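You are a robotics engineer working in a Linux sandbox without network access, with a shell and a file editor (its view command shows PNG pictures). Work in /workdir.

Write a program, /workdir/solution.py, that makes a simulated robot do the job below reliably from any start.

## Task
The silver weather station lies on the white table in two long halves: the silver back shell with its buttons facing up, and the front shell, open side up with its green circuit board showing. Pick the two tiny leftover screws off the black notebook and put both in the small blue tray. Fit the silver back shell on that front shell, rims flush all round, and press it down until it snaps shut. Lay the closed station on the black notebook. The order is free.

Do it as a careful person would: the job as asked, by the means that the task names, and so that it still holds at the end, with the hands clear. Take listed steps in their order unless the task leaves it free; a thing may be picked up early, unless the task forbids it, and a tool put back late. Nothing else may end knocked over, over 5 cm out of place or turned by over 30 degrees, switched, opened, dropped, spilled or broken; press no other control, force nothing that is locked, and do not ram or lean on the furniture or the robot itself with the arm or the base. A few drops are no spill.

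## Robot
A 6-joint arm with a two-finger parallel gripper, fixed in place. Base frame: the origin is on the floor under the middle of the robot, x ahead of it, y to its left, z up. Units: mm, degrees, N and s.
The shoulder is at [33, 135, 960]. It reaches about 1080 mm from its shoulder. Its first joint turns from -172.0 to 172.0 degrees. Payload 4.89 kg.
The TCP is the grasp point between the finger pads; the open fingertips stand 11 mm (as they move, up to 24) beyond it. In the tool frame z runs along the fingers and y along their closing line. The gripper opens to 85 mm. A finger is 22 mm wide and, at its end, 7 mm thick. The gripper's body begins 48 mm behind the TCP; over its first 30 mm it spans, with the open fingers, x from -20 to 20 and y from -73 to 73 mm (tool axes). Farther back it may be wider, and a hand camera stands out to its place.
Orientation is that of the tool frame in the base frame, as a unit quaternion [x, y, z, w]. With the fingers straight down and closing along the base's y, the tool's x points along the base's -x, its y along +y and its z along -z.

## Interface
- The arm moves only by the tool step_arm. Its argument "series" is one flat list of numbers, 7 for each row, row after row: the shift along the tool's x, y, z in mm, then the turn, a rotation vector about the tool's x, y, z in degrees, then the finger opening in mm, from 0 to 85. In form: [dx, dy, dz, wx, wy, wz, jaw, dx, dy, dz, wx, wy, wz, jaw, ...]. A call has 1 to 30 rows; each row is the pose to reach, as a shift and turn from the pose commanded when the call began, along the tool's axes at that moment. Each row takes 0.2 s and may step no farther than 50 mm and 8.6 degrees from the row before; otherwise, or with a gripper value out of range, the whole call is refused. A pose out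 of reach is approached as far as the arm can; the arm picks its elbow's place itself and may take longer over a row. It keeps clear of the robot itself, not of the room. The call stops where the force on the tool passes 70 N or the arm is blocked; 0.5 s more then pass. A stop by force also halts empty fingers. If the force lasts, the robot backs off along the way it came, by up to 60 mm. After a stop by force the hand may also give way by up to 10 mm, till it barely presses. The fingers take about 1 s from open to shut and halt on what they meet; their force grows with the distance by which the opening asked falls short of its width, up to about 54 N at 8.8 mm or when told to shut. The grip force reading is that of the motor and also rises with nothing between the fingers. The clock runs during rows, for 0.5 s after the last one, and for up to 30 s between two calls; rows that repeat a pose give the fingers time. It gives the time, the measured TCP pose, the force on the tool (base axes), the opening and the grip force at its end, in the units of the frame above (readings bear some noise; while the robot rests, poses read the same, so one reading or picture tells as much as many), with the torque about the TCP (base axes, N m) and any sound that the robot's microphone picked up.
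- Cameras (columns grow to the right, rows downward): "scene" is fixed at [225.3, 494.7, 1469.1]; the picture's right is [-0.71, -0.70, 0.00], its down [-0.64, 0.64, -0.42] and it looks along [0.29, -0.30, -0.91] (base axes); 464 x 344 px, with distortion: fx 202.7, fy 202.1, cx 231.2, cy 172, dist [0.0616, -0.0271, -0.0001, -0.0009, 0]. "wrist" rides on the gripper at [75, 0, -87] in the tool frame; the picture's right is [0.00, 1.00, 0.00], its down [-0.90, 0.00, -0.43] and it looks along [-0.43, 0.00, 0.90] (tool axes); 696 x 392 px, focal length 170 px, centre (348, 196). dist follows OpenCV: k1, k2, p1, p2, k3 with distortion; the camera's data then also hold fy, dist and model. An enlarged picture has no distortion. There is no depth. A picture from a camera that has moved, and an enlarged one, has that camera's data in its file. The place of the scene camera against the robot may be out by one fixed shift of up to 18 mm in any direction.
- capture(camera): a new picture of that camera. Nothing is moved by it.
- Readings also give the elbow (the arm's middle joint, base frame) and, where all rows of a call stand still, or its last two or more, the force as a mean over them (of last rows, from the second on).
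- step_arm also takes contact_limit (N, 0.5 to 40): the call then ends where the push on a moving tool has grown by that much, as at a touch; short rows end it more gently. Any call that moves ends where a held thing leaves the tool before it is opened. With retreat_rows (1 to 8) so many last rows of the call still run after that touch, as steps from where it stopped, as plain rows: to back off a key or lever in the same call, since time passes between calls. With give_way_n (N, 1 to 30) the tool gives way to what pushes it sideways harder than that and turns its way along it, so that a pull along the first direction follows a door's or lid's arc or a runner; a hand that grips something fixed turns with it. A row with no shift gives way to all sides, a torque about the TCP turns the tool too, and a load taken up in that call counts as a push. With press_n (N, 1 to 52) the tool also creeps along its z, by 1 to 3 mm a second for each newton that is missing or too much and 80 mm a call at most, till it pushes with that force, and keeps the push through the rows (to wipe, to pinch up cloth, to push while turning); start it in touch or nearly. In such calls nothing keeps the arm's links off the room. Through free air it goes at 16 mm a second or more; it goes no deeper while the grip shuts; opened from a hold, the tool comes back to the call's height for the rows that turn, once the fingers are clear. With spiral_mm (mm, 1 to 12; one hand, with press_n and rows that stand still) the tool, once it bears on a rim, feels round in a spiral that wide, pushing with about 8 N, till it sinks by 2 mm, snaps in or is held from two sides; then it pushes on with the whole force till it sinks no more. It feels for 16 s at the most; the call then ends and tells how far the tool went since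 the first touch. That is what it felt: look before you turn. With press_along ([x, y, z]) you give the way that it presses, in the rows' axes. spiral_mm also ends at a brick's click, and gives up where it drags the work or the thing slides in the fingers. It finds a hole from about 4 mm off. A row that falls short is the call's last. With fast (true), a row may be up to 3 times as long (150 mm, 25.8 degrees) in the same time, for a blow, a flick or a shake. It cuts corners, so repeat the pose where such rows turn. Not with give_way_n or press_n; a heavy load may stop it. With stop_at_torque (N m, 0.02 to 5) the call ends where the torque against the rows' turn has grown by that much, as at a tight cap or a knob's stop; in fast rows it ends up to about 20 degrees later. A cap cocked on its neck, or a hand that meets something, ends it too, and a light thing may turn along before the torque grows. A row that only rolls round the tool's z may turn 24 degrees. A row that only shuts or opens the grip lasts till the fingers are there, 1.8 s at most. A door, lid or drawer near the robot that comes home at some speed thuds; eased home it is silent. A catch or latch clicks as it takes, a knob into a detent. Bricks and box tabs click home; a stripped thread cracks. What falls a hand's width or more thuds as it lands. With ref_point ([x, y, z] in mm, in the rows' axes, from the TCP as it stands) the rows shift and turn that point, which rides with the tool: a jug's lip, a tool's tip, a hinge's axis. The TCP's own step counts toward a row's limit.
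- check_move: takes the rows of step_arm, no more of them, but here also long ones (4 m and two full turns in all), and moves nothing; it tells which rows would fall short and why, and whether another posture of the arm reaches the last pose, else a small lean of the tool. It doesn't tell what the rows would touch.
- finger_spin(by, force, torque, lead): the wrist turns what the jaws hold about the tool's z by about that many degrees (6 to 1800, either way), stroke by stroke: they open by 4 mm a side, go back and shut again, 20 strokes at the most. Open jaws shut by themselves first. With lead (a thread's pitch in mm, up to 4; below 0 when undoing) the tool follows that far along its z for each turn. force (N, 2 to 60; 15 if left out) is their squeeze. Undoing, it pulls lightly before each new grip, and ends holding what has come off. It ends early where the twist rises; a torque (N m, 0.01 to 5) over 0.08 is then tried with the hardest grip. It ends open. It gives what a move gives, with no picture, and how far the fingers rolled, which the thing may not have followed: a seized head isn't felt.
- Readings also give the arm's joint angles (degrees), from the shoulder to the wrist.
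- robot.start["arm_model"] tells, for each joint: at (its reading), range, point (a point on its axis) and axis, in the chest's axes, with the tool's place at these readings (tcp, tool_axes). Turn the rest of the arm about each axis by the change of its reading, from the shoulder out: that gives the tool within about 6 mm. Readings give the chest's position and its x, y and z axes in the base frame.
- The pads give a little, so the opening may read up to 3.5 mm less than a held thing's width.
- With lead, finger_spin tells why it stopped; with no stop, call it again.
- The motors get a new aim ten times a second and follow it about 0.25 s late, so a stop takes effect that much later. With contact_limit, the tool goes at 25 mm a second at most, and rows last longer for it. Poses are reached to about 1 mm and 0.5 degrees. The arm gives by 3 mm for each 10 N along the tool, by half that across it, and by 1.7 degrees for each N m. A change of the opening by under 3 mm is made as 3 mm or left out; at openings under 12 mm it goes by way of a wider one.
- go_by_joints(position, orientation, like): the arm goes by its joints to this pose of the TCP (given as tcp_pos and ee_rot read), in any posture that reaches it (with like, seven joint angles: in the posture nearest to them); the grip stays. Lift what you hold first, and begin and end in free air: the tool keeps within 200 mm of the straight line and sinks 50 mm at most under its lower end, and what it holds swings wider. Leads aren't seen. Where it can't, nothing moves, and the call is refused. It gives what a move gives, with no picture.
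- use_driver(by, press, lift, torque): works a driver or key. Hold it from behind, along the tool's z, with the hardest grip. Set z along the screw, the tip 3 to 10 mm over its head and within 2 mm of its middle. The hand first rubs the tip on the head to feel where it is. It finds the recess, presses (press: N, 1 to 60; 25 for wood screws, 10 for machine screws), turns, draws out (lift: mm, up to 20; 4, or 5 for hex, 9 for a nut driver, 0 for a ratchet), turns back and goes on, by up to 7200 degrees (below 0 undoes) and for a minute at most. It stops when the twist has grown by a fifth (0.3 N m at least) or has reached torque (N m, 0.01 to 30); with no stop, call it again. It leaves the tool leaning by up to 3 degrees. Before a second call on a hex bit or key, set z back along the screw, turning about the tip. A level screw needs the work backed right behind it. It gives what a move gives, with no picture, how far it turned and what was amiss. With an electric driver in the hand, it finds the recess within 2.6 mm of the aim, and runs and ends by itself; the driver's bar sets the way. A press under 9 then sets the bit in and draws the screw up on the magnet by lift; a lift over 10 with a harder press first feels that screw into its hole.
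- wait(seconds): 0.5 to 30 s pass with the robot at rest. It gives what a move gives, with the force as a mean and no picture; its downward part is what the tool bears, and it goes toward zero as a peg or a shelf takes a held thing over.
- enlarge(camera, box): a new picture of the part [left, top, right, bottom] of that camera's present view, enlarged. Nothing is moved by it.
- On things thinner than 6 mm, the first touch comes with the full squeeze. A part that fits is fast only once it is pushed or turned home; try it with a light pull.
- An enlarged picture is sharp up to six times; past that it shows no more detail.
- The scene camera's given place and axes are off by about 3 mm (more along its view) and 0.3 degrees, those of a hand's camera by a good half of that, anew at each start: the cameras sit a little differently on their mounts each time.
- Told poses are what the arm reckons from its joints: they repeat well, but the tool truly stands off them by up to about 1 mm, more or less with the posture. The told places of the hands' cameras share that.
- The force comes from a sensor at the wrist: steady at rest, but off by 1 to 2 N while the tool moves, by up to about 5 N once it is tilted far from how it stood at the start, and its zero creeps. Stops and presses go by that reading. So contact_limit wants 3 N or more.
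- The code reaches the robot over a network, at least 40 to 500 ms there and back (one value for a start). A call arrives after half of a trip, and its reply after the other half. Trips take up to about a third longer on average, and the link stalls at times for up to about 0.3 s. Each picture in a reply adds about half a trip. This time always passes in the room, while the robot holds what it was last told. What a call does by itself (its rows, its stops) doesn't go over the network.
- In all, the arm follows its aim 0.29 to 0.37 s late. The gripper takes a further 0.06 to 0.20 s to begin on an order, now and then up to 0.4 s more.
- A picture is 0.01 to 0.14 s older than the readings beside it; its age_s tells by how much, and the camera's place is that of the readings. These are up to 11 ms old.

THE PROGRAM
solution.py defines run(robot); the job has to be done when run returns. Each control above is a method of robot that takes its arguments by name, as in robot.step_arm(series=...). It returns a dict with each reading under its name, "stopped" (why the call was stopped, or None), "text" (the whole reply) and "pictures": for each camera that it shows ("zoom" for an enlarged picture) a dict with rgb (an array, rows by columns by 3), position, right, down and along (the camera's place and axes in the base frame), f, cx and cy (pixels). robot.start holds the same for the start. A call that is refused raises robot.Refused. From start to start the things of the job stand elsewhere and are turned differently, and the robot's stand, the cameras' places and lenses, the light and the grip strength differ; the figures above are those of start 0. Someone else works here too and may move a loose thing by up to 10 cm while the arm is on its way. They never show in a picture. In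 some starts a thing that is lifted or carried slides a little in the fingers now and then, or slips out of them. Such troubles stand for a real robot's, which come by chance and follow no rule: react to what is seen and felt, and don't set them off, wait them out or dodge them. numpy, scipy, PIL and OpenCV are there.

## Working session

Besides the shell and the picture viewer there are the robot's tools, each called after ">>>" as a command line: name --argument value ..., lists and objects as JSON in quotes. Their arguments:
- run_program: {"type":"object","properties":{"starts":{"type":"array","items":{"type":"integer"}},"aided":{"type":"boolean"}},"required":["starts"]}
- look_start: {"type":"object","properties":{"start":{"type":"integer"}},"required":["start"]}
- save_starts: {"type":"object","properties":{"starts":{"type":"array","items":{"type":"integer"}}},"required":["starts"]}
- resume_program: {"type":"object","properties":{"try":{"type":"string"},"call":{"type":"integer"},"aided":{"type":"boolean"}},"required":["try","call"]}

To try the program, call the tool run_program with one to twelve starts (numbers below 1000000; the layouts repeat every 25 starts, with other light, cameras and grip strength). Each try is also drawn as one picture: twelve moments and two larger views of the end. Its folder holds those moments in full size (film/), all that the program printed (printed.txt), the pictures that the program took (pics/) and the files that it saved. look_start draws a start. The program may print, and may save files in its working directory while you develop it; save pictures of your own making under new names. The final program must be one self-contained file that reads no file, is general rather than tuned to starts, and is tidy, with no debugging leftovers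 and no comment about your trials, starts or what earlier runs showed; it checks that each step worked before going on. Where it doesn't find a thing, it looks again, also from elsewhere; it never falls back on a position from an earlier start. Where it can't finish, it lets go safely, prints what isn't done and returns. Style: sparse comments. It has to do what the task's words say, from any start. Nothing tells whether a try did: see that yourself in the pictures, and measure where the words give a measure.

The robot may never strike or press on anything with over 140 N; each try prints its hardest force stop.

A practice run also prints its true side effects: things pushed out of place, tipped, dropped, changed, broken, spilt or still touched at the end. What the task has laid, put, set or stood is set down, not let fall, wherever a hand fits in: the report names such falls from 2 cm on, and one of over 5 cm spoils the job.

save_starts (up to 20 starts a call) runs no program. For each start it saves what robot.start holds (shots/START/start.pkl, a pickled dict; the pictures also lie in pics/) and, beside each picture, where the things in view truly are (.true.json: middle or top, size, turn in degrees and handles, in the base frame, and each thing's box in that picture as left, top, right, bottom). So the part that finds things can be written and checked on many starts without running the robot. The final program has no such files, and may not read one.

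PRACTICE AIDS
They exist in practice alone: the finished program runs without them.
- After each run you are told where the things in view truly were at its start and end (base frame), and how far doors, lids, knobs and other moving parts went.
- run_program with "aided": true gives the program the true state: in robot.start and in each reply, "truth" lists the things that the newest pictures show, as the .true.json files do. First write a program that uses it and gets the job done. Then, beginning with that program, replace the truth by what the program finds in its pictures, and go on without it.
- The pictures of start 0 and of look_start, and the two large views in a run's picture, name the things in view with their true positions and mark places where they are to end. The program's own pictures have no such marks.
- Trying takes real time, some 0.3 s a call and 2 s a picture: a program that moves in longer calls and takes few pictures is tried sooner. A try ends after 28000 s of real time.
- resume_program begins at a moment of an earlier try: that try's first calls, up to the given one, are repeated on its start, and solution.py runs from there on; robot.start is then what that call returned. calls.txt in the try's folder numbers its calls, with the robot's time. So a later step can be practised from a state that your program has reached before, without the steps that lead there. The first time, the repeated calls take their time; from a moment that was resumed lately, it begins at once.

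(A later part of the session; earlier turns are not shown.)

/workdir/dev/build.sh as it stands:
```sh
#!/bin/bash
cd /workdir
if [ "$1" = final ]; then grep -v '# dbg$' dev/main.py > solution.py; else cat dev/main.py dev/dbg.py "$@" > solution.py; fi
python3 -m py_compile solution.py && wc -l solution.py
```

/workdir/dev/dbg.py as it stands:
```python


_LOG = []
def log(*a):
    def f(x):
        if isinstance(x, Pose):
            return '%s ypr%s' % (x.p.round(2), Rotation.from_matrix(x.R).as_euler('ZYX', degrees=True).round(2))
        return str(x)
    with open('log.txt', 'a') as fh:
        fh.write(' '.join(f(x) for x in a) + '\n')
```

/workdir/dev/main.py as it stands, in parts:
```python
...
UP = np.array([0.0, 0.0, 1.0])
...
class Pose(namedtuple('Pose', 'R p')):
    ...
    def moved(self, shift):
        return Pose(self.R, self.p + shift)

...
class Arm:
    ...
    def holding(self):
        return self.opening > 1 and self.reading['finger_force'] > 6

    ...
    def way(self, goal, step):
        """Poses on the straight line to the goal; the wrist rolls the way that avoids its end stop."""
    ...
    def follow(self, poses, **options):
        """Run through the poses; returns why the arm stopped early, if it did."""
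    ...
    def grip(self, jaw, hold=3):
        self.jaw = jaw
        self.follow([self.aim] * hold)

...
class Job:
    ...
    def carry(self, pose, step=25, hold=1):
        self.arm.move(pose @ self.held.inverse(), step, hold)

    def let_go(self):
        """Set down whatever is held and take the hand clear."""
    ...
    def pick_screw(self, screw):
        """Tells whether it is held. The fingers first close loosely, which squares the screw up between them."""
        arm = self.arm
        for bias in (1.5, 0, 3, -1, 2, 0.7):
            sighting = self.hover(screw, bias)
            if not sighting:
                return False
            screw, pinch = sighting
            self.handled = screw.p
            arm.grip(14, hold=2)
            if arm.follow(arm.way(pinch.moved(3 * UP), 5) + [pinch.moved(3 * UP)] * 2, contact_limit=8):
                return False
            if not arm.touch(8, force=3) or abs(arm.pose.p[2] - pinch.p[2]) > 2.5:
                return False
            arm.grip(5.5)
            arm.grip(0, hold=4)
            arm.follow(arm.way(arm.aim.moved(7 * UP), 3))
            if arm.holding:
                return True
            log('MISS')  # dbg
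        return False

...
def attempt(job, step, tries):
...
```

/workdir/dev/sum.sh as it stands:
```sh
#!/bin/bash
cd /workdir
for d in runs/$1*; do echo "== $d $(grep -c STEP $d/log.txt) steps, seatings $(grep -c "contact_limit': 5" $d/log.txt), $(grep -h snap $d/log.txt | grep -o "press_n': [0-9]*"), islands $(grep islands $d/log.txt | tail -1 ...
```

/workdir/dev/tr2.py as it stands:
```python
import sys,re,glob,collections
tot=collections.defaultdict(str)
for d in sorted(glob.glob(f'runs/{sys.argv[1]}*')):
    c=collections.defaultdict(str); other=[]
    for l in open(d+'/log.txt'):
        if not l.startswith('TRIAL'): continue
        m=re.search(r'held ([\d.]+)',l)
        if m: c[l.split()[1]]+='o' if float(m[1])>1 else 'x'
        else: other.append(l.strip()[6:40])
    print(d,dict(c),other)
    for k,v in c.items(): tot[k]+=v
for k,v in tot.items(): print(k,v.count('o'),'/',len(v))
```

```bash
cd /workdir && python3 dev/tr2.py 035; grep -h ARRIVED runs/035*/log.txt | awk '{printf "%s ", $3}'; echo; grep -h TRIAL runs/035*/log.txt | grep "held 0.0" | sort -s -k2,2 | cut -c7-170; echo; grep -B12 -A6 "passed its limit" runs/035_start23/log.txt | cut -c1-260; for s in 215 17; do grep -B5 -A2 "passed its limit" runs/034_start$s/log.txt | cut -c1-260; done
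```

```text
runs/035_start17 {'p5_55_0': 'ooxooooo', 'p7_55_0': 'ooxooooo', 'p5_55_if': 'oooooxxo', 'p5_4_0': 'oxxoooxx', 'p5_7_0': 'oooxooox'} []
runs/035_start20 {'p5_55_0': 'xooooooo', 'p7_55_0': 'xxoooooo', 'p5_55_if': 'oxoooooo', 'p5_4_0': 'oxoooooo', 'p5_7_0': 'oooooooo'} []
runs/035_start215 {'p5_55_0': 'ooo', 'p7_55_0': 'oxo', 'p5_55_if': 'ooo', 'p5_4_0': 'ooo', 'p5_7_0': 'oo'} ['none left']
runs/035_start23 {'p5_55_0': 'oooooxxo', 'p7_55_0': 'ooooxxxx', 'p5_55_if': 'ooooxxxx', 'p5_4_0': 'ooxoxxxx', 'p5_7_0': 'ooooxxxo'} []
p5_55_0 23 / 27
p7_55_0 19 / 27
p5_55_if 20 / 27
p5_4_0 17 / 27
p5_7_0 21 / 26
0.5 0.2 0.3 0.3 0.6 0.2 0.6 0.5 0.9 0.4 12.7 1.0 0.7 0.2 1.4 0.1 0.3 1.7 0.7 0.7 3.9 0.6 1.6 5.6 0.1 0.1 0.4 0.8 0.1 1.0 0.7 0.4 0.3 4.7 0.3 0.2 0.7 0.4 1.2 1.0 0.6 0.6 0.4 0.2 1.0 0.5 1.5 0.7 0.5 0.4 0.5 0.2 0.6 0.3 0.4 0.2 0.5 0.5 0.2 0.0 0.2 0.5 0.3 0.2 1.6 2.5 0.6 3.4 2.1 1.2 1.1 3.1 8.2 1.2 None 1.5 None 0.9 1.2 1.3 0.9 1.2 1.1 1.4 1.0 1.1 0.9 1.2 0.9 2.2 1.9 1.6 1.1 0.8 0.8 3.1 9.1 1.1 
p5_4_0 (z797.2 F0.3 o14.1 g0.1)(z798.2 F11.8 o1.9 g44.4)(z798.2 F11.2 o1.9 g44.2)(z804.0 F-0.4 o0.0 g11.5) (z804.0 F-0.4 o0.0 g11.5) held 0.0
p5_4_0 (z797.2 F0.2 o14.1 g0.0)(z798.0 F12.1 o2.3 g44.2)(z798.1 F11.6 o1.9 g44.0)(z804.0 F-0.3 o0.0 g11.3) (z804.0 F-0.3 o0.0 g11.3) held 0.0
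p5_4_0 (z797.3 F0.6 o14.1 g0.0)(z797.0 F9.8 o3.0 g46.0)(z797.0 F9.7 o3.0 g46.1)(z803.0 F-0.4 o0.0 g11.5) (z803.0 F-0.4 o0.0 g11.5) held 0.0
p5_4_0 (z800.4 F1.6 o14.1 g0.0)(z798.3 F7.9 o4.2 g0.5)(z799.5 F9.6 o0.0 g40.6)(z803.1 F-0.4 o0.0 g41.0) (z803.1 F-0.4 o0.0 g41.0) held 0.0
p5_4_0 (z797.4 F1.1 o14.0 g0.1)(z797.9 F12.8 o1.9 g45.5)(z797.9 F12.5 o1.9 g45.7)(z803.4 F-0.4 o1.6 g45.7) (z803.4 F-0.4 o1.6 g45.7) held 0.0
p5_4_0 (z797.3 F0.7 o14.1 g0.1)(z797.4 F11.9 o3.3 g13.0)(z799.3 F14.8 o0.0 g47.9)(z802.8 F-0.5 o0.0 g46.5) (z802.8 F-0.5 o0.0 g46.5) held 0.0
p5_4_0 (z797.1 F0.9 o14.1 g0.0)(z797.7 F11.5 o1.5 g51.2)(z797.7 F11.7 o1.5 g50.8)(z798.2 F0.5 o1.5 g50.9) (z798.2 F0.5 o1.5 g50.9) held 0.0
p5_4_0 (z797.0 F1.0 o14.1 g0.2)(z797.4 F12.0 o1.5 g51.3)(z797.4 F11.7 o1.5 g51.0)(z803.6 F0.4 o1.5 g50.7) (z803.6 F0.4 o1.5 g50.7) held 0.0
p5_4_0 (z797.1 F0.4 o14.1 g0.0)(z797.4 F12.7 o1.5 g51.2)(z797.4 F12.4 o1.5 g50.8)(z803.5 F-0.5 o1.5 g50.7) (z803.5 F-0.5 o1.5 g50.7) held 0.0
p5_4_0 (z797.2 F0.8 o14.1 g0.1)(z799.4 F15.1 o0.0 g47.9)(z799.4 F14.9 o0.0 g47.3)(z801.3 F0.4 o0.0 g25.5) (z801.3 F0.4 o0.0 g25.5) held 0.0
p5_55_0 (z797.3 F0.3 o14.1 g0.1)(z797.2 F9.2 o6.1 g0.0)(z798.5 F11.8 o1.9 g44.6)(z803.4 F-0.4 o0.0 g30.8) (z803.4 F-0.4 o0.0 g30.8) held 0.0
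p5_55_0 (z797.4 F1.0 o14.3 g0.0)(z797.2 F9.9 o3.5 g2.7)(z797.2 F9.8 o3.2 g1.8)(z804.2 F-0.3 o3.2 g1.9) (z803.4 F0.2 o0.0 g40.6) held 0.0
p5_55_0 (z797.0 F1.2 o14.1 g0.1)(z796.8 F11.0 o3.7 g0.1)(z797.3 F12.3 o1.5 g51.1)(z803.4 F-0.4 o1.5 g50.3) (z803.4 F-0.4 o1.5 g50.3) held 0.0
p5_55_0 (z797.1 F0.6 o14.1 g0.1)(z797.2 F11.0 o1.5 g5.6)(z797.2 F10.8 o1.5 g5.5)(z803.4 F-0.1 o1.5 g5.5) (z803.4 F-0.1 o1.5 g5.5) held 0.0
p5_55_if (z797.3 F0.3 o14.1 g0.1)(z797.0 F9.3 o3.0 g5.9)(z803.1 F-0.6 o6.5 g0.1) (z803.1 F-0.6 o6.5 g0.1) held 0.0
p5_55_if (z797.2 F0.9 o14.1 g0.1)(z797.1 F10.2 o3.0 g0.1)(z799.4 F13.2 o0.0 g40.6)(z803.5 F-0.2 o1.9 g0.3) (z803.5 F-0.2 o1.9 g0.3) held 0.0
p5_55_if (z797.3 F1.1 o14.0 g0.1)(z797.5 F11.1 o1.9 g4.7)(z797.8 F11.5 o1.9 g46.0)(z804.0 F0.1 o1.9 g45.6) (z804.0 F0.1 o1.9 g45.6) held 0.0
p5_55_if (z797.2 F1.0 o14.1 g0.1)(z797.0 F10.4 o3.7 g0.1)(z797.8 F11.4 o1.9 g50.9)(z803.0 F-0.1 o1.5 g50.1) (z803.0 F-0.1 o1.5 g50.1) held 0.0
p5_55_if (z797.1 F1.0 o14.1 g0.1)(z797.1 F11.7 o1.5 g2.0)(z797.4 F12.4 o1.5 g50.9)(z803.1 F0.0 o1.5 g50.4) (z803.1 F0.0 o1.5 g50.4) held 0.0
p5_55_if (z797.0 F0.6 o14.1 g0.1)(z797.0 F11.4 o1.5 g5.7)(z797.5 F11.6 o1.5 g50.6)(z803.4 F0.3 o1.5 g50.8) (z803.4 F0.3 o1.5 g50.8) held 0.0
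p5_55_if (z797.0 F1.0 o14.1 g0.0)(z796.9 F10.8 o3.7 g7.9)(z803.6 F-0.1 o5.9 g0.1) (z803.6 F-0.1 o5.9 g0.1) held 0.0
p5_7_0 (z797.2 F0.3 o14.1 g0.1)(z797.0 F10.2 o6.1 g0.0)(z799.8 F0.9 o0.0 g30.7)(z803.2 F-0.7 o0.0 g30.8) (z803.2 F-0.7 o0.0 g30.8) held 0.0
p5_7_0 (z800.5 F1.5 o14.1 g0.1)(z799.7 F9.8 o6.5 g0.7)(z799.9 F9.2 o0.0 g40.7)(z803.0 F-0.7 o0.0 g37.1) (z803.0 F-0.7 o0.0 g37.1) held 0.0
p5_7_0 (z796.9 F0.6 o14.1 g0.0)(z796.8 F10.9 o5.9 g0.9)(z797.6 F12.0 o1.5 g50.9)(z803.7 F0.2 o1.5 g50.7) (z803.7 F0.2 o1.5 g50.7) held 0.0
p5_7_0 (z796.9 F0.9 o14.1 g0.0)(z796.8 F11.3 o5.9 g0.0)(z797.3 F11.7 o1.5 g50.8)(z804.1 F0.2 o1.5 g50.5) (z804.1 F0.2 o1.5 g50.5) held 0.0
p5_7_0 (z797.0 F1.0 o14.1 g0.1)(z797.2 F11.0 o5.5 g0.1)(z797.4 F11.3 o1.5 g50.4)(z803.5 F-0.2 o1.5 g50.7) (z803.5 F-0.2 o1.5 g50.7) held 0.0
p7_55_0 (z797.3 F0.3 o14.1 g0.0)(z797.0 F13.6 o3.4 g4.1)(z797.0 F13.5 o3.0 g4.6)(z803.3 F-0.2 o0.0 g25.8) (z803.3 F-0.2 o0.0 g25.8) held 0.0
p7_55_0 (z797.7 F1.1 o14.0 g0.0)(z797.3 F13.5 o3.2 g4.6)(z797.3 F13.6 o3.2 g3.9)(z803.1 F-0.4 o0.0 g6.1) (z803.1 F-0.4 o0.0 g6.1) held 0.0
p7_55_0 (z797.3 F0.8 o14.0 g0.0)(z797.4 F16.5 o1.9 g4.4)(z797.4 F16.1 o1.9 g4.3)(z803.9 F-0.3 o1.9 g4.1) (z803.9 F-0.3 o1.9 g4.1) held 0.0
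p7_55_0 (z797.8 F0.1 o13.9 g0.0)(z797.6 F16.9 o6.5 g0.7)(z798.6 F17.4 o2.4 g48.0)(z802.9 F0.2 o0.0 g29.7) (z802.9 F0.2 o0.0 g29.7) held 0.0
p7_55_0 (z797.0 F0.5 o14.1 g0.0)(z797.1 F16.3 o1.9 g5.3)(z797.2 F15.7 o1.9 g5.1)(z803.6 F0.0 o1.9 g5.8) (z803.6 F0.0 o1.9 g5.8) held 0.0
p7_55_0 (z797.0 F0.6 o14.1 g0.1)(z796.8 F16.3 o1.5 g5.5)(z797.0 F16.1 o1.5 g5.0)(z803.4 F0.3 o1.5 g5.5) (z803.4 F0.3 o1.5 g5.5) held 0.0
p7_55_0 (z796.9 F0.9 o14.1 g0.0)(z796.8 F16.7 o4.1 g0.0)(z797.3 F16.6 o1.5 g50.7)(z803.5 F0.5 o1.5 g51.0) (z803.5 F0.5 o1.5 g51.0) held 0.0
p7_55_0 (z797.2 F1.1 o14.1 g0.0)(z796.9 F16.2 o5.2 g0.0)(z797.2 F16.7 o1.5 g50.9)(z803.9 F0.0 o1.5 g51.0) (z803.9 F0.0 o1.5 g51.0) held 0.0

   blob 9.5 x 4.5 area 30
   blob 7.5 x 4.5 area 25
   blob 11.9 x 6.8 area 42
   blob 9.5 x 4.5 area 30
   screw [715.14 313.81 774.5 ] ypr[171.14   0.     0.  ]
   pinch 0 0 0
     > 656.0 [714.9, 312.7, 829.4] [-0.4, 0.1, -0.6] 14.1 0.0 {}   
     > 658.5 [715.5, 313.4, 800.0] [-0.2, -0.2, 0.1] 14.1 0.0 {'contact_limit': 8}   
     > 660.2 [715.2, 313.7, 797.1] [-0.3, -0.1, 0.9] 14.1 0.0 {'contact_limit': 3} stopped in row 5: the force on the tool changed by as much as was asked; the commanded pose now lies on the row's line, as far along as the tool got  
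     > 661.3 [715.2, 313.8, 797.0] [-3.4, -0.7, 10.6] 14.1 0.7 {}   
     > 662.9 [716.1, 313.8, 797.7] [-1.5, -2.5, 11.5] 1.5 51.2 {}   
     > 664.4 [716.2, 314.1, 797.7] [-1.0, -1.9, 11.7] 1.5 50.8 {}   
     > 665.5 [716.4, 314.3, 798.2] [-0.6, 0.0, 0.5] 1.5 50.9 {} stopped in row 3: the force on the tool passed its limit at 132 N (the readings are from after the stop); the commanded pose is now the measured one  
TRIAL p5_4_0 (z797.1 F0.9 o14.1 g0.0)(z797.7 F11.5 o1.5 g51.2)(z797.7 F11.7 o1.5 g50.8)(z798.2 F0.5 o1.5 g50.9) (z798.2 F0.5 o1.5 g50.9) held 0.0
     > 667.0 [716.5, 314.3, 798.2] [-0.4, 0.0, 0.3] 14.1 0.0 {}   
     > 668.1 [716.3, 314.2, 829.4] [-0.6, 0.1, 0.2] 14.1 0.0 {}   
   pinch 0 0 0
     > 669.7 [715.0, 313.3, 829.4] [-0.3, 0.1, 0.5] 50.0 0.1 {'contact_limit': 8}   
   blob 7.7 x 4.2 area 25
   pinch 0 0 0
     > 279.7 [708.7, 331.1, 829.8] [0.3, -0.2, -0.5] 13.9 0.0 {}   
     > 282.3 [709.4, 330.2, 800.0] [0.2, 0.2, 0.7] 13.9 0.0 {'contact_limit': 8}   
     > 284.0 [709.5, 330.4, 797.8] [0.2, 0.3, 0.7] 13.9 0.1 {'contact_limit': 3} stopped in row 5: the force on the tool changed by as much as was asked; the commanded pose now lies on the row's line, as far along as the tool got  
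     > 285.5 [709.5, 330.4, 797.8] [0.2, 0.0, 0.8] 6.0 0.1 {}   
     > 288.1 [709.1, 330.1, 800.3] [0.7, 0.0, 0.5] 1.2 0.1 {} stopped in row 4: the force on the tool passed its limit at 70 N (the readings are from after the stop); the commanded pose is now the measured one  
     > 289.3 [709.3, 331.1, 803.6] [0.6, -0.4, -0.1] 1.2 0.1 {}   
TRIAL jaw2 (z797.8 F0.7 o13.9 g0)(z797.8 F0.8 o6.0 g0)(z800.3 F0.5 o1.2 g0)(z803.6 F-0.1 o1.2 g0) (z803.6 F-0.1 o1.2 g0) held 0.0
--
   pinch 0 0 0
     > 367.1 [680.9, 362.8, 829.5] [0.2, 0.3, 1.0] 14.5 0.0 {}   
     > 369.6 [679.3, 364.7, 799.3] [0.6, 0.5, 0.6] 14.5 0.1 {'contact_limit': 8}   
     > 371.2 [679.5, 364.9, 797.7] [0.3, 0.5, 0.6] 14.5 0.0 {'contact_limit': 3} stopped in row 4: the force on the tool changed by as much as was asked; the commanded pose now lies on the row's line, as far along as the tool got  
     > 372.8 [679.5, 364.9, 797.7] [0.3, 0.6, 0.5] 4.8 0.0 {}   
     > 373.9 [680.7, 364.3, 801.1] [0.0, 0.3, 0.4] 0.0 44.8 {} stopped in row 1: the force on the tool passed its limit at 70 N (the readings are from after the stop); the commanded pose is now the measured one  
     > 375.3 [678.8, 364.6, 804.2] [0.1, 0.1, 0.3] 0.0 44.1 {}   
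TRIAL base (z797.7 F0.6 o14.5 g0)(z797.7 F0.5 o4.8 g0)(z801.1 F0.4 o0.0 g45)(z804.2 F0.3 o0.0 g44) (z804.2 F0.3 o0.0 g44) held 0.0
   screw [726.09 286.82 774.5 ] ypr[165.86   0.     0.  ]
   pinch 90 0 0
     > 304.0 [726.1, 286.1, 829.5] [0.2, 0.6, -0.4] 17.9 0.0 {}   
     > 306.5 [726.2, 286.3, 799.4] [-0.2, 0.5, -0.2] 17.9 0.1 {'contact_limit': 8}   
     > 308.3 [726.5, 286.2, 797.2] [-0.1, 0.0, 0.0] 17.9 0.1 {'contact_limit': 3} stopped in row 6: the force on the tool changed by as much as was asked; the commanded pose now lies on the row's line, as far along as the tool got  
     > 309.4 [726.4, 286.2, 798.9] [-0.4, 0.2, 2.5] 7.6 0.1 {} stopped in row 1: the force on the tool passed its limit at 70 N (the readings are from after the stop); the commanded pose is now the measured one  
     > 310.5 [726.5, 286.4, 802.4] [-0.2, 0.2, -0.1] 7.6 0.1 {}   
TRIAL long6 (z797.2 F0.0 o17.9 g0)(z798.9 F2.5 o7.6 g0)(z802.4 F-0.1 o7.6 g0) (z802.4 F-0.1 o7.6 g0) held 0.0
```

```bash
cd /workdir && python3 - <<'EOF'
s=open('dev/main.py').read()
s=s.replace("return self.opening > 1 and self.reading['finger_force'] > 6","return self.opening > self.jaw + 1.2 and self.reading['finger_force'] > 0.5")
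s=s.replace("""            arm.grip(5.5)
            arm.grip(0, hold=4)
            arm.follow(arm.way(arm.aim.moved(7 * UP), 3))
""","""            arm.follow(arm.way(arm.aim.moved(-5 * UP), 2.5))    # bearing down, the tips cannot ride up the screw
            arm.grip(5.5)
            arm.grip(0, hold=4)
            arm.follow(arm.way(pinch.moved(7 * UP), 3))
""")
open('dev/main.py','w').write(s)
EOF
cat > dev/z4.py <<'EOF'

def run(robot):
    """Slips: the fingers let go of the back shell, a screw and the station at some moment of each carry."""
    rng = np.random.default_rng(int(robot.start['tcp_pos'][0] * 10))
    plan = {'close_station': [int(rng.integers(1, 5))], 'clear_screws': [int(rng.integers(2, 4))], 'lay_station': [int(rng.integers(1, 3))]}
    state = {'step': None, 'n': 0}

    class Slippery:
        start, Refused = robot.start, robot.Refused
        def __getattr__(self, k): return getattr(robot, k)
        def step_arm(self, series, **options):
            arm = job.arm
            rows = np.reshape(series, (-1, 7))
            todo = plan[state['step']]
            if todo and arm.holding and not options and np.abs(rows[:, :3]).max() > 4 and rows[0, 6] == arm.jaw:
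                state['n'] += 1
                if state['n'] > todo[0]:
                    todo.pop(); state['n'] = 0
                    k = int(rng.integers(0, len(rows))) + 1
                    rows = rows[:k].tolist()
                    wide = min(85, arm.opening + 12)
                    rows += [rows[-1][:6] + [wide]] * 2
                    rows += [[rows[-1][0], rows[-1][1], rows[-1][2], *rows[-1][3:6], wide]]
                    reply = robot.step_arm(series=[v for r in rows[:30] for v in r])
                    log('SLIP', state['step'], reply['tcp_pos'], reply.get('heard'))
                    reply = robot.step_arm(series=[0, 0, 0, 0, 0, 0, arm.jaw] * 3)
                    reply['stopped'] = 'a held thing left the tool'
                    return reply
            return robot.step_arm(series=series, **options)

    job = Job(Slippery())
    def go(step, n):
        state.update(step=step.__name__, n=0)
        done = attempt(job, step, n); print(step.__name__, done); return done
    closed = go(job.close_station, 5)
    cleared = go(job.clear_screws, 4)
    laid = closed and go(job.lay_station, 4)
    cleared = cleared or go(job.clear_screws, 2)
    job.let_go()
EOF
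dev/build.sh dev/z4.py
```

```text
990 solution.py
```

>>> run_program --starts '[101,104,105,106,120]' --aided true

```text
start 101: the program ran to its end; ended at 263 s after 221 calls; force stops 0; side effects: none; picture: runs/036_start101/film.png
truly, at the start (base frame, mm): screw tray middle [540.0, 643.0, 768.0], turned 38.0 degrees; silver weather station middle [495.0, 495.0, 767.0], turned -45.0 degrees; notebook middle [679.0, 283.0, 766.0], turned 45.0 degrees; silver station back shell middle [283.0, 707.0, 770.0], turned -45.0 degrees; silver station battery cover middle [232.0, 758.0, 779.0], turned -45.0 degrees
truly, at the end (base frame, mm): screw tray middle [540.0, 643.0, 768.0], turned 38.0 degrees; silver weather station middle [676.0, 281.0, 780.0], turned -46.0 degrees; notebook middle [677.0, 284.0, 766.0], turned 45.0 degrees; silver station back shell middle [676.0, 281.0, 794.0], turned -46.0 degrees; silver station unit button middle [712.0, 253.0, 802.0], slid to -0.0 (shut 0.0, open 1.0); silver station hour button middle [703.0, 244.0, 802.0], slid to -0.0 (shut 0.0, open 1.0); silver station channel button middle [720.0, 261.0, 802.0], slid to -0.0 (shut 0.0, open 1.0); silver station alarm button middle [695.0, 236.0, 802.0], slid to -0.0 (shut 0.0, open 1.0); silver station battery cover middle [626.0, 332.0, 804.0], turned -46.0 degrees; stand cord middle [794.0, 501.0, 765.0]; charger second slot spring middle [895.0, 474.0, 783.0], slid to -0.0 (shut 0.0, open 2.0); charger start button middle [960.0, 416.0, 788.0], slid to -0.0 (shut 0.0, open 1.0); charger first slot spring middle [912.0, 494.0, 783.0], slid to -0.0 (shut 0.0, open 2.0); battery charger middle [944.0, 449.0, 773.0], turned -41.0 degrees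; stand adapter plug middle [1119.0, 196.0, 890.0], turned -135.0 degrees
truly, parts that move: silver station alarm button slides from 0 (shut) to 1 (open) mm: -0 at the start, -0 to -0 on the way, -0 at the end; silver station hour button slides from 0 (shut) to 1 (open) mm: -0 at the start, -0 to -0 on the way, -0 at the end; silver station unit button slides from 0 (shut) to 1 (open) mm: -0 at the start, -0 to -0 on the way, -0 at the end; silver station channel button slides from 0 (shut) to 1 (open) mm: -0 at the start, -0 to -0 on the way, -0 at the end; silver station talk button slides from 0 (shut) to 1 (open) mm: -0 at the start, -0 to -0 on the way, -0 at the end; tester button slides from 0 (shut) to 1 (open) mm: -0 at the start, -0 to -0 on the way, -0 at the end; battery tester slot spring slides from 0 (shut) to 2 (open) mm: -0 at the start, -0 to -0 on the way, -0 at the end; sensor send button slides from 0 (shut) to 1 (open) mm: -0 at the start, -0 to -0 on the way, -0 at the end
close_station True
clear_screws: a held thing left the tool
clear_screws True
lay_station: a held thing left the tool
lay_station True

start 104: the program ran to its end; ended at 445 s after 303 calls; force stops 0; side effects: none; picture: runs/036_start104/film.png
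truly, at the start (base frame, mm): screw tray middle [618.0, 677.0, 768.0], turned -54.0 degrees; silver weather station middle [601.0, 531.0, 767.0], turned -45.0 degrees; notebook middle [785.0, 319.0, 766.0], turned 45.0 degrees; silver station back shell middle [389.0, 743.0, 770.0], turned -45.0 degrees
truly, at the end (base frame, mm): screw tray middle [618.0, 677.0, 768.0], turned -54.0 degrees; silver weather station middle [784.0, 320.0, 780.0], turned -45.0 degrees; notebook middle [785.0, 318.0, 766.0], turned 45.0 degrees; silver station back shell middle [784.0, 320.0, 794.0], turned -45.0 degrees; silver station unit button middle [820.0, 293.0, 802.0], slid to -0.0 (shut 0.0, open 1.0); silver station hour button middle [812.0, 284.0, 802.0], slid to -0.0 (shut 0.0, open 1.0); silver station channel button middle [829.0, 301.0, 802.0], slid to -0.0 (shut 0.0, open 1.0); silver station alarm button middle [803.0, 276.0, 802.0], slid to -0.0 (shut 0.0, open 1.0); silver station battery cover middle [734.0, 371.0, 804.0], turned -45.0 degrees; stand cord middle [900.0, 536.0, 765.0]; charger second slot spring middle [1000.0, 510.0, 783.0], slid to -0.0 (shut 0.0, open 2.0); charger start button middle [1066.0, 452.0, 788.0], slid to -0.0 (shut 0.0, open 1.0); charger first slot spring middle [1018.0, 530.0, 783.0], slid to -0.0 (shut 0.0, open 2.0); battery charger middle [1050.0, 485.0, 773.0], turned -41.0 degrees; stand adapter plug middle [1225.0, 232.0, 890.0], turned -135.0 degrees; sponge middle [1167.0, 538.0, 776.0]
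truly, parts that move: silver station alarm button slides from 0 (shut) to 1 (open) mm: -0 at the start, -0 to -0 on the way, -0 at the end; silver station hour button slides from 0 (shut) to 1 (open) mm: -0 at the start, -0 to -0 on the way, -0 at the end; silver station unit button slides from 0 (shut) to 1 (open) mm: -0 at the start, -0 to -0 on the way, -0 at the end; silver station channel button slides from 0 (shut) to 1 (open) mm: -0 at the start, -0 to -0 on the way, -0 at the end; silver station talk button slides from 0 (shut) to 1 (open) mm: -0 at the start, -0 to -0 on the way, -0 at the end; tester button slides from 0 (shut) to 1 (open) mm: -0 at the start, -0 to -0 on the way, -0 at the end; sensor channel switch slides from 0 (shut) to 16 (open) mm: 0 at the start, 0 to 0 on the way, 0 at the end; charger second slot spring slides from 0 (shut) to 2 (open) mm: -0 at the start, -0 to -0 on the way, -0 at the end
close_station: a held thing left the tool
close_station True
clear_screws: a held thing left the tool
clear_screws True
lay_station: a held thing left the tool
lay_station True

start 105: the program ran to its end; ended at 436 s after 354 calls; force stops 0; side effects: none; picture: runs/036_start105/film.png
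truly, at the start (base frame, mm): screw tray middle [602.0, 756.0, 768.0], turned -10.0 degrees; silver weather station middle [566.0, 566.0, 767.0], turned -45.0 degrees; notebook middle [750.0, 354.0, 766.0], turned 45.0 degrees
truly, at the end (base frame, mm): screw tray middle [602.0, 756.0, 768.0], turned -10.0 degrees; silver weather station middle [756.0, 351.0, 780.0], turned -45.0 degrees; notebook middle [753.0, 352.0, 766.0], turned 45.0 degrees; silver station back shell middle [756.0, 351.0, 796.0], turned -45.0 degrees; silver station hour button middle [784.0, 316.0, 803.0], slid to -0.0 (shut 0.0, open 1.0); silver station unit button middle [792.0, 324.0, 803.0], slid to -0.0 (shut 0.0, open 1.0); silver station alarm button middle [775.0, 307.0, 803.0], slid to -0.0 (shut 0.0, open 1.0); silver station channel button middle [801.0, 333.0, 803.0], slid to -0.0 (shut 0.0, open 1.0); silver station battery cover middle [705.0, 402.0, 805.0], turned -45.0 degrees; stand cord middle [865.0, 571.0, 765.0]; charger second slot spring middle [965.0, 545.0, 783.0], slid to -0.0 (shut 0.0, open 2.0); charger start button middle [1031.0, 487.0, 788.0], slid to -0.0 (shut 0.0, open 1.0); charger first slot spring middle [983.0, 565.0, 783.0], slid to -0.0 (shut 0.0, open 2.0); battery charger middle [1015.0, 520.0, 773.0], turned -41.0 degrees; sponge middle [1131.0, 573.0, 776.0]; battery charger cord middle [1189.0, 396.0, 779.0]
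truly, parts that move: silver station alarm button slides from 0 (shut) to 1 (open) mm: -0 at the start, -0 to -0 on the way, -0 at the end; silver station hour button slides from 0 (shut) to 1 (open) mm: -0 at the start, -0 to -0 on the way, -0 at the end; silver station talk button slides from 0 (shut) to 1 (open) mm: -0 at the start, -0 to -0 on the way, -0 at the end; tester button slides from 0 (shut) to 1 (open) mm: -0 at the start, -0 to -0 on the way, -0 at the end; silver station unit button slides from 0 (shut) to 1 (open) mm: -0 at the start, -0 to -0 on the way, -0 at the end; silver station channel button slides from 0 (shut) to 1 (open) mm: -0 at the start, -0 to -0 on the way, -0 at the end; charger second slot spring slides from 0 (shut) to 2 (open) mm: -0 at the start, -0 to -0 on the way, -0 at the end; charger first slot spring slides from 0 (shut) to 2 (open) mm: -0 at the start, -0 to -0 on the way, -0 at the end
close_station: a held thing left the tool
close_station True
clear_screws: a held thing left the tool
clear_screws True
lay_station: a held thing left the tool
lay_station True

start 106: the program ran to its end; ended at 475 s after 301 calls; force stops 0; side effects: none; picture: runs/036_start106/film.png
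truly, at the start (base frame, mm): screw tray middle [555.0, 777.0, 768.0], turned 55.0 degrees; silver weather station middle [566.0, 566.0, 767.0], turned -45.0 degrees; notebook middle [750.0, 354.0, 766.0], turned 45.0 degrees
truly, at the end (base frame, mm): screw tray middle [555.0, 777.0, 768.0], turned 55.0 degrees; silver weather station middle [762.0, 351.0, 780.0], turned -48.0 degrees; notebook middle [760.0, 352.0, 766.0], turned 42.0 degrees; silver station back shell middle [762.0, 351.0, 794.0], turned -48.0 degrees; silver station hour button middle [787.0, 313.0, 802.0], slid to -0.0 (shut 0.0, open 1.0); silver station unit button middle [796.0, 321.0, 802.0], slid to -0.0 (shut 0.0, open 1.0); silver station alarm button middle [779.0, 305.0, 802.0], slid to -0.0 (shut 0.0, open 1.0); silver station channel button middle [805.0, 329.0, 802.0], slid to -0.0 (shut 0.0, open 1.0); silver station battery cover middle [714.0, 404.0, 804.0], turned -48.0 degrees; stand cord middle [865.0, 571.0, 765.0]; charger second slot spring middle [965.0, 545.0, 783.0], slid to -0.0 (shut 0.0, open 2.0); charger start button middle [1031.0, 487.0, 788.0], slid to -0.0 (shut 0.0, open 1.0); charger first slot spring middle [983.0, 565.0, 783.0], slid to -0.0 (shut 0.0, open 2.0); battery charger middle [1015.0, 520.0, 773.0], turned -41.0 degrees; stand adapter plug middle [1190.0, 267.0, 890.0], turned -135.0 degrees; sponge middle [1131.0, 573.0, 776.0]
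truly, parts that move: silver station alarm button slides from 0 (shut) to 1 (open) mm: -0 at the start, -0 to -0 on the way, -0 at the end; silver station hour button slides from 0 (shut) to 1 (open) mm: -0 at the start, -0 to -0 on the way, -0 at the end; silver station talk button slides from 0 (shut) to 1 (open) mm: -0 at the start, -0 to -0 on the way, -0 at the end; tester button slides from 0 (shut) to 1 (open) mm: -0 at the start, -0 to -0 on the way, -0 at the end; silver station unit button slides from 0 (shut) to 1 (open) mm: -0 at the start, -0 to -0 on the way, -0 at the end; silver station channel button slides from 0 (shut) to 1 (open) mm: -0 at the start, -0 to -0 on the way, -0 at the end; battery tester slot spring slides from 0 (shut) to 2 (open) mm: -0 at the start, -0 to -0 on the way, -0 at the end; charger first slot spring slides from 0 (shut) to 2 (open) mm: -0 at the start, -0 to -0 on the way, -0 at the end
close_station: a held thing left the tool
close_station True
clear_screws: a held thing left the tool
clear_screws True
lay_station: a held thing left the tool
lay_station True

start 120: the program ran to its end; ended at 484 s after 312 calls; force stops 1, the hardest at 70 N; side effects: none; picture: runs/036_start120/film.png
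truly, at the start (base frame, mm): screw tray middle [614.0, 732.0, 769.0], turned -147.0 degrees; silver weather station middle [530.0, 530.0, 767.0], turned -45.0 degrees; notebook middle [714.0, 318.0, 766.0], turned 45.0 degrees; silver station back shell middle [318.0, 743.0, 770.0], turned -45.0 degrees; silver station battery cover middle [268.0, 793.0, 779.0], turned -45.0 degrees
truly, at the end (base frame, mm): screw tray middle [613.0, 731.0, 769.0], turned -146.0 degrees; silver weather station middle [731.0, 309.0, 780.0], turned -46.0 degrees; notebook middle [730.0, 309.0, 766.0], turned 44.0 degrees; silver station back shell middle [731.0, 309.0, 794.0], turned -46.0 degrees; silver station unit button middle [766.0, 281.0, 802.0], slid to -0.0 (shut 0.0, open 1.0); silver station hour button middle [758.0, 272.0, 802.0], slid to -0.0 (shut 0.0, open 1.0); silver station channel button middle [775.0, 289.0, 802.0], slid to -0.0 (shut 0.0, open 1.0); silver station alarm button middle [749.0, 264.0, 802.0], slid to -0.0 (shut 0.0, open 1.0); silver station battery cover middle [682.0, 361.0, 804.0], turned -46.0 degrees; stand cord middle [830.0, 536.0, 765.0]; charger second slot spring middle [930.0, 509.0, 783.0], slid to -0.0 (shut 0.0, open 2.0); charger start button middle [996.0, 451.0, 788.0], slid to -0.0 (shut 0.0, open 1.0); battery charger middle [979.0, 484.0, 773.0], turned -41.0 degrees; charger first slot spring middle [948.0, 530.0, 783.0], slid to -0.0 (shut 0.0, open 2.0); stand adapter plug middle [1155.0, 231.0, 890.0], turned -135.0 degrees; battery charger cord middle [1154.0, 360.0, 779.0]
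truly, parts that move: silver station alarm button slides from 0 (shut) to 1 (open) mm: -0 at the start, -0 to -0 on the way, -0 at the end; silver station hour button slides from 0 (shut) to 1 (open) mm: -0 at the start, -0 to -0 on the way, -0 at the end; silver station talk button slides from 0 (shut) to 1 (open) mm: -0 at the start, -0 to -0 on the way, -0 at the end; tester button slides from 0 (shut) to 1 (open) mm: -0 at the start, -0 to -0 on the way, -0 at the end; battery tester slot spring slides from 0 (shut) to 2 (open) mm: -0 at the start, -0 to -0 on the way, -0 at the end; silver station unit button slides from 0 (shut) to 1 (open) mm: -0 at the start, -0 to -0 on the way, -0 at the end; silver station channel button slides from 0 (shut) to 1 (open) mm: -0 at the start, -0 to -0 on the way, -0 at the end; sensor send button slides from 0 (shut) to 1 (open) mm: -0 at the start, -0 to -0 on the way, -0 at the end
close_station: a held thing left the tool
close_station True
clear_screws True
lay_station: a held thing left the tool
lay_station True
```

```bash
cd /workdir && dev/sum.sh 036; grep -nE "STEP|SLIP|misfit|snap|click|press_n|held \[|fit back" runs/036_start105/log.txt | cut -c1-170
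```

```text
== runs/036_start101 5 steps, seatings 2, press_n': 30, islands  [(12, -6, 3), (12, 12, 3)]
     > 126.4 [531.4, 639.2, 808.7] [0.1, -0.3, 0.5] 0.0 46.0 {} a held thing left the tool  
     > 222.0 [549.7, 431.1, 807.8] [-0.6, -0.3, 0.3] 71.3 56.7 {} a held thing left the tool  
close_station True
clear_screws: a held thing left the tool
clear_screws True
lay_station: a held thing left the tool
lay_station True
== runs/036_start104 6 steps, seatings 2, press_n': 45, islands  [(13, -6, 1), (13, 14, 1)]
     > 49.0 [594.7, 631.3, 813.5] [0.3, -0.4, 5.6] 55.2 1.2 {} a held thing left the tool  
     > 178.8 [741.2, 536.5, 809.3] [0.0, -0.6, -0.1] 0.0 45.7 {} a held thing left the tool  
stray search [625. 670. 762.]
stray search [523. 561. 762.]
stray search [764. 541. 762.]
     > 407.1 [776.9, 325.2, 805.5] [-1.0, 0.2, 1.1] 72.3 57.1 {} a held thing left the tool  
close_station: a held thing left the tool
close_station True
clear_screws: a held thing left the tool
clear_screws True
lay_station: a held thing left the tool
lay_station True
== runs/036_start105 6 steps, seatings 2, press_n': 38, islands  [(15, -15, -3), (13, 6, -1)]
     > 59.1 [605.7, 614.9, 809.4] [0.1, -0.3, -0.3] 55.6 0.2 {} a held thing left the tool  
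     > 165.2 [721.9, 507.3, 810.4] [-0.2, -0.4, -0.7] 0.0 36.9 {} a held thing left the tool  
stray search [614. 752. 762.]
stray search [519. 636. 762.]
stray search [466. 872. 762.]
stray search [761. 632. 762.]
stray search [666. 516. 762.]
     > 404.3 [750.4, 355.6, 799.2] [0.4, 0.5, -0.3] 72.4 45.3 {} a held thing left the tool  
close_station: a held thing left the tool
close_station True
clear_screws: a held thing left the tool
clear_screws True
lay_station: a held thing left the tool
lay_station True
== runs/036_start106 6 steps, seatings 2, press_n': 52, islands  [(12, -6, -1), (13, 16, -1)]
     > 50.3 [431.9, 736.9, 809.8] [-0.1, 0.0, -0.1] 55.1 0.0 {} a held thing left the tool  
     > 178.2 [794.0, 346.0, 803.3] [0.1, 0.1, -0.2] 0.0 21.5 {} stopped in row 4: the held thing left the tool; the commanded pose
MISS
     > 203.8 [795.6, 345.9, 809.8] [-0.2, -0.2, 0.0] 0.0 41.4 {} a held thing left the tool  
     > 252.9 [797.9, 347.0, 803.6] [0.0, -0.5, 0.0] 0.0 42.3 {} stopped in row 4: the held thing left the tool; the commanded pose
MISS
     > 436.9 [755.9, 357.6, 802.1] [-1.0, 0.0, 2.4] 72.1 51.5 {} a held thing left the tool  
close_station: a held thing left the tool
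close_station True
clear_screws: a held thing left the tool
clear_screws True
lay_station: a held thing left the tool
lay_station True
== runs/036_start120 5 steps, seatings 2, press_n': 30, islands  [(12, 15, 1), (12, -7, 3)]
     > 52.1 [526.2, 534.3, 800.9] [0.5, -0.3, 2.3] 71.2 48.9 {} a held thing left the tool  
     > 164.5 [758.6, 311.9, 800.1] [-0.6, -0.5, 0.5] 0.0 29.6 {} stopped in row 3: the force on the tool passed its limit at 70 N 
MISS
     > 190.1 [755.0, 318.4, 803.9] [0.0, 0.1, -0.6] 0.0 29.5 {} stopped in row 4: the held thing left the tool; the commanded pose
MISS
     > 213.0 [755.1, 319.9, 803.5] [-0.5, -0.4, -0.7] 0.0 13.7 {} stopped in row 4: the held thing left the tool; the commanded po
MISS
     > 239.0 [755.6, 319.6, 803.6] [-0.3, 0.0, -0.6] 0.0 39.1 {} a held thing left the tool  
MISS
MISS
     > 429.7 [559.6, 499.0, 810.6] [-0.3, 0.5, 5.5] 55.9 2.1 {} a held thing left the tool  
close_station: a held thing left the tool
close_station True
clear_screws True
lay_station: a held thing left the tool
lay_station True
1:STEP close_station
21:   fit back 9 9 0.18 [354.11 776.49 776.04] ypr[-44.98  -0.25  -1.29]
26:   fit back 6 6 0.28 [353.64 776.64 808.34] ypr[-45.07  -0.19  -1.49]
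27:   held [-7.42 -0.26  0.69] ypr[ 1.7989e+02 -2.0000e-02  1.7991e+02]
30:SLIP close_station [605.7, 614.9, 809.4] None
33:STEP close_station
35:   fit back 9 9 0.16 [620.58 606.57 782.15] ypr[-45.85  -0.87 -11.94]
37:   fit back 9 9 0.18 [620.75 606.51 782.21] ypr[-45.84  -0.88 -11.98]
42:   fit back 6 6 0.26 [620.21 605.98 808.18] ypr[-45.7   -0.91 -11.77]
43:   held [-7.52 -0.53  1.63] ypr[ 179.78    0.47 -179.75]
48:   fit back 6 6 0.50 [566.4  564.25 796.82] ypr[-45.28   0.44  -0.07]
49:   held [-7.35 -0.75  1.77] ypr[ 179.89    0.45 -179.82]
50:   misfit [[0.42, 0.6, 29.69], [0.41, -0.31, 27.99]]
52:   fit back 6 6 0.34 [565.98 564.99 793.86] ypr[-4.473e+01 -1.700e-01  3.000e-02]
53:   held [-7.29 -0.51  1.91] ypr[ 179.7     0.44 -179.73]
54:   misfit [[-0.4, -0.24, 25.56], [-0.4, 0.98, 26.21]]
57:   fit back 6 6 0.35 [565.55 564.1  788.55] ypr[-45.22  -0.13  -0.07]
58:   held [-7.4  -0.47  1.5 ] ypr[ 179.83    0.51 -179.79]
59:   misfit [[-0.08, -0.23, 20.32], [-0.08, -0.89, 20.83]]
62:   fit back 9 9 0.24 [565.38 563.74 788.44] ypr[-45.23  -0.14  -0.13]
63:   misfit [[0.06, -0.57, 20.19], [0.05, -1.3, 20.74]]
67:     > 104.8 [565.9, 564.5, 815.5] [-4.5, -3.6, 29.9] 0.0 35.6 {'press_n': 30}   
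68:     > 107.3 [565.8, 564.1, 814.7] [-6.4, -7.6, 36.8] 0.0 35.6 {'press_n': 38}  snap 
71:   fit back 9 9 0.26 [565.82 563.7  787.38] ypr[-45.02  -0.15  -0.13]
72:   misfit [[0.39, -0.69, 19.11], [0.39, -0.61, 19.7]]
73:STEP clear_screws
131:SLIP clear_screws [721.9, 507.3, 810.4] None
134:STEP clear_screws
352:STEP lay_station
381:   fit back 9 9 0.23 [565.98 563.81 787.16] ypr[-44.98  -0.17  -0.13]
386:   fit back 5 6 2.38 [565.16 563.38 817.17] ypr[-45.06  -0.05  -0.42]
387:   held [ -8.38  -0.73 -10.58] ypr[-179.96    0.18  179.88]
390:   fit back 5 6 2.38 [755.82 350.27 817.68] ypr[-45.05   0.15   0.09]
391:   held [ -8.1   -0.18 -10.63] ypr[-179.98    0.19  179.86]
392:SLIP lay_station [750.4, 355.6, 798.8] None
397:STEP lay_station
399:   fit back 9 9 0.21 [755.23 349.41 801.38] ypr[-44.84  -0.12  -0.18]
404:   fit back 5 6 2.51 [755.48 348.29 816.81] ypr[-44.74   0.08  -0.26]
405:   held [ -9.04  -0.28 -10.55] ypr[179.71  -0.42 179.97]
408:   fit back 5 6 2.83 [756.69 350.14 817.4 ] ypr[-4.474e+01  1.000e-02 -3.100e-01]
409:   held [ -8.8   -0.3  -10.64] ypr[179.71  -0.35 179.92]
412:   fit back 5 5 0.38 [756.32 350.31 801.83] ypr[-44.75  -0.1   -0.25]
413:   held [ -8.71  -0.6  -10.87] ypr[ 179.72   -0.28 -179.91]
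416:   fit back 9 9 0.24 [756.14 350.19 801.61] ypr[-44.68  -0.17  -0.13]
```

```bash
cd /workdir && grep -B14 -A8 "passed its limit" runs/036_start120/log.txt | cut -c1-200
```

```text
   blob 5.9 x 5.3 area 22
   pinch 0 0 0
     > 146.7 [758.1, 312.3, 854.9] [-0.1, 0.0, -0.6] 49.9 0.0 {}   
     > 149.4 [758.3, 312.5, 830.5] [0.4, -0.3, 0.4] 49.9 0.0 {'contact_limit': 8}   
   blob 9.8 x 4.3 area 32
   blob 9.8 x 4.3 area 32
   screw [758.08 311.89 774.5 ] ypr[-120.11    0.      0.  ]
   pinch 0 0 0
     > 152.5 [758.3, 312.5, 830.5] [0.2, -0.2, 0.9] 13.9 0.1 {}   
     > 155.4 [758.2, 312.4, 799.6] [0.0, -0.2, 0.1] 13.9 0.0 {'contact_limit': 8}   
     > 157.5 [758.3, 312.4, 797.0] [0.4, 0.0, 0.4] 13.9 0.1 {'contact_limit': 3} stopped in row 6: the force on the tool changed by as much as was asked; the commanded pose now lies on the row's line,
     > 158.9 [758.3, 312.4, 797.0] [-2.6, -0.7, 9.9] 13.9 0.1 {}   
     > 161.0 [759.3, 312.2, 796.9] [1.1, 1.4, 8.7] 4.8 0.1 {}   
     > 163.2 [758.9, 312.0, 797.3] [1.1, 0.3, 9.6] 3.1 43.1 {}   
     > 164.5 [758.6, 311.9, 800.1] [-0.6, -0.5, 0.5] 0.0 29.6 {} stopped in row 3: the force on the tool passed its limit at 70 N (the readings are from after the stop); the commanded pose is now the 
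MISS
   pinch 0 0 0
     > 167.8 [758.0, 313.1, 829.1] [-0.1, -0.3, -0.1] 49.9 0.1 {'contact_limit': 8}   
   blob 9.7 x 4.6 area 32
   blob 9.7 x 4.6 area 32
   screw [754.61 318.   774.5 ] ypr[-137.16    0.      0.  ]
   pinch 0 0 0
     > 170.3 [757.7, 313.0, 854.9] [0.0, -0.4, -0.8] 49.9 0.0 {}   
```

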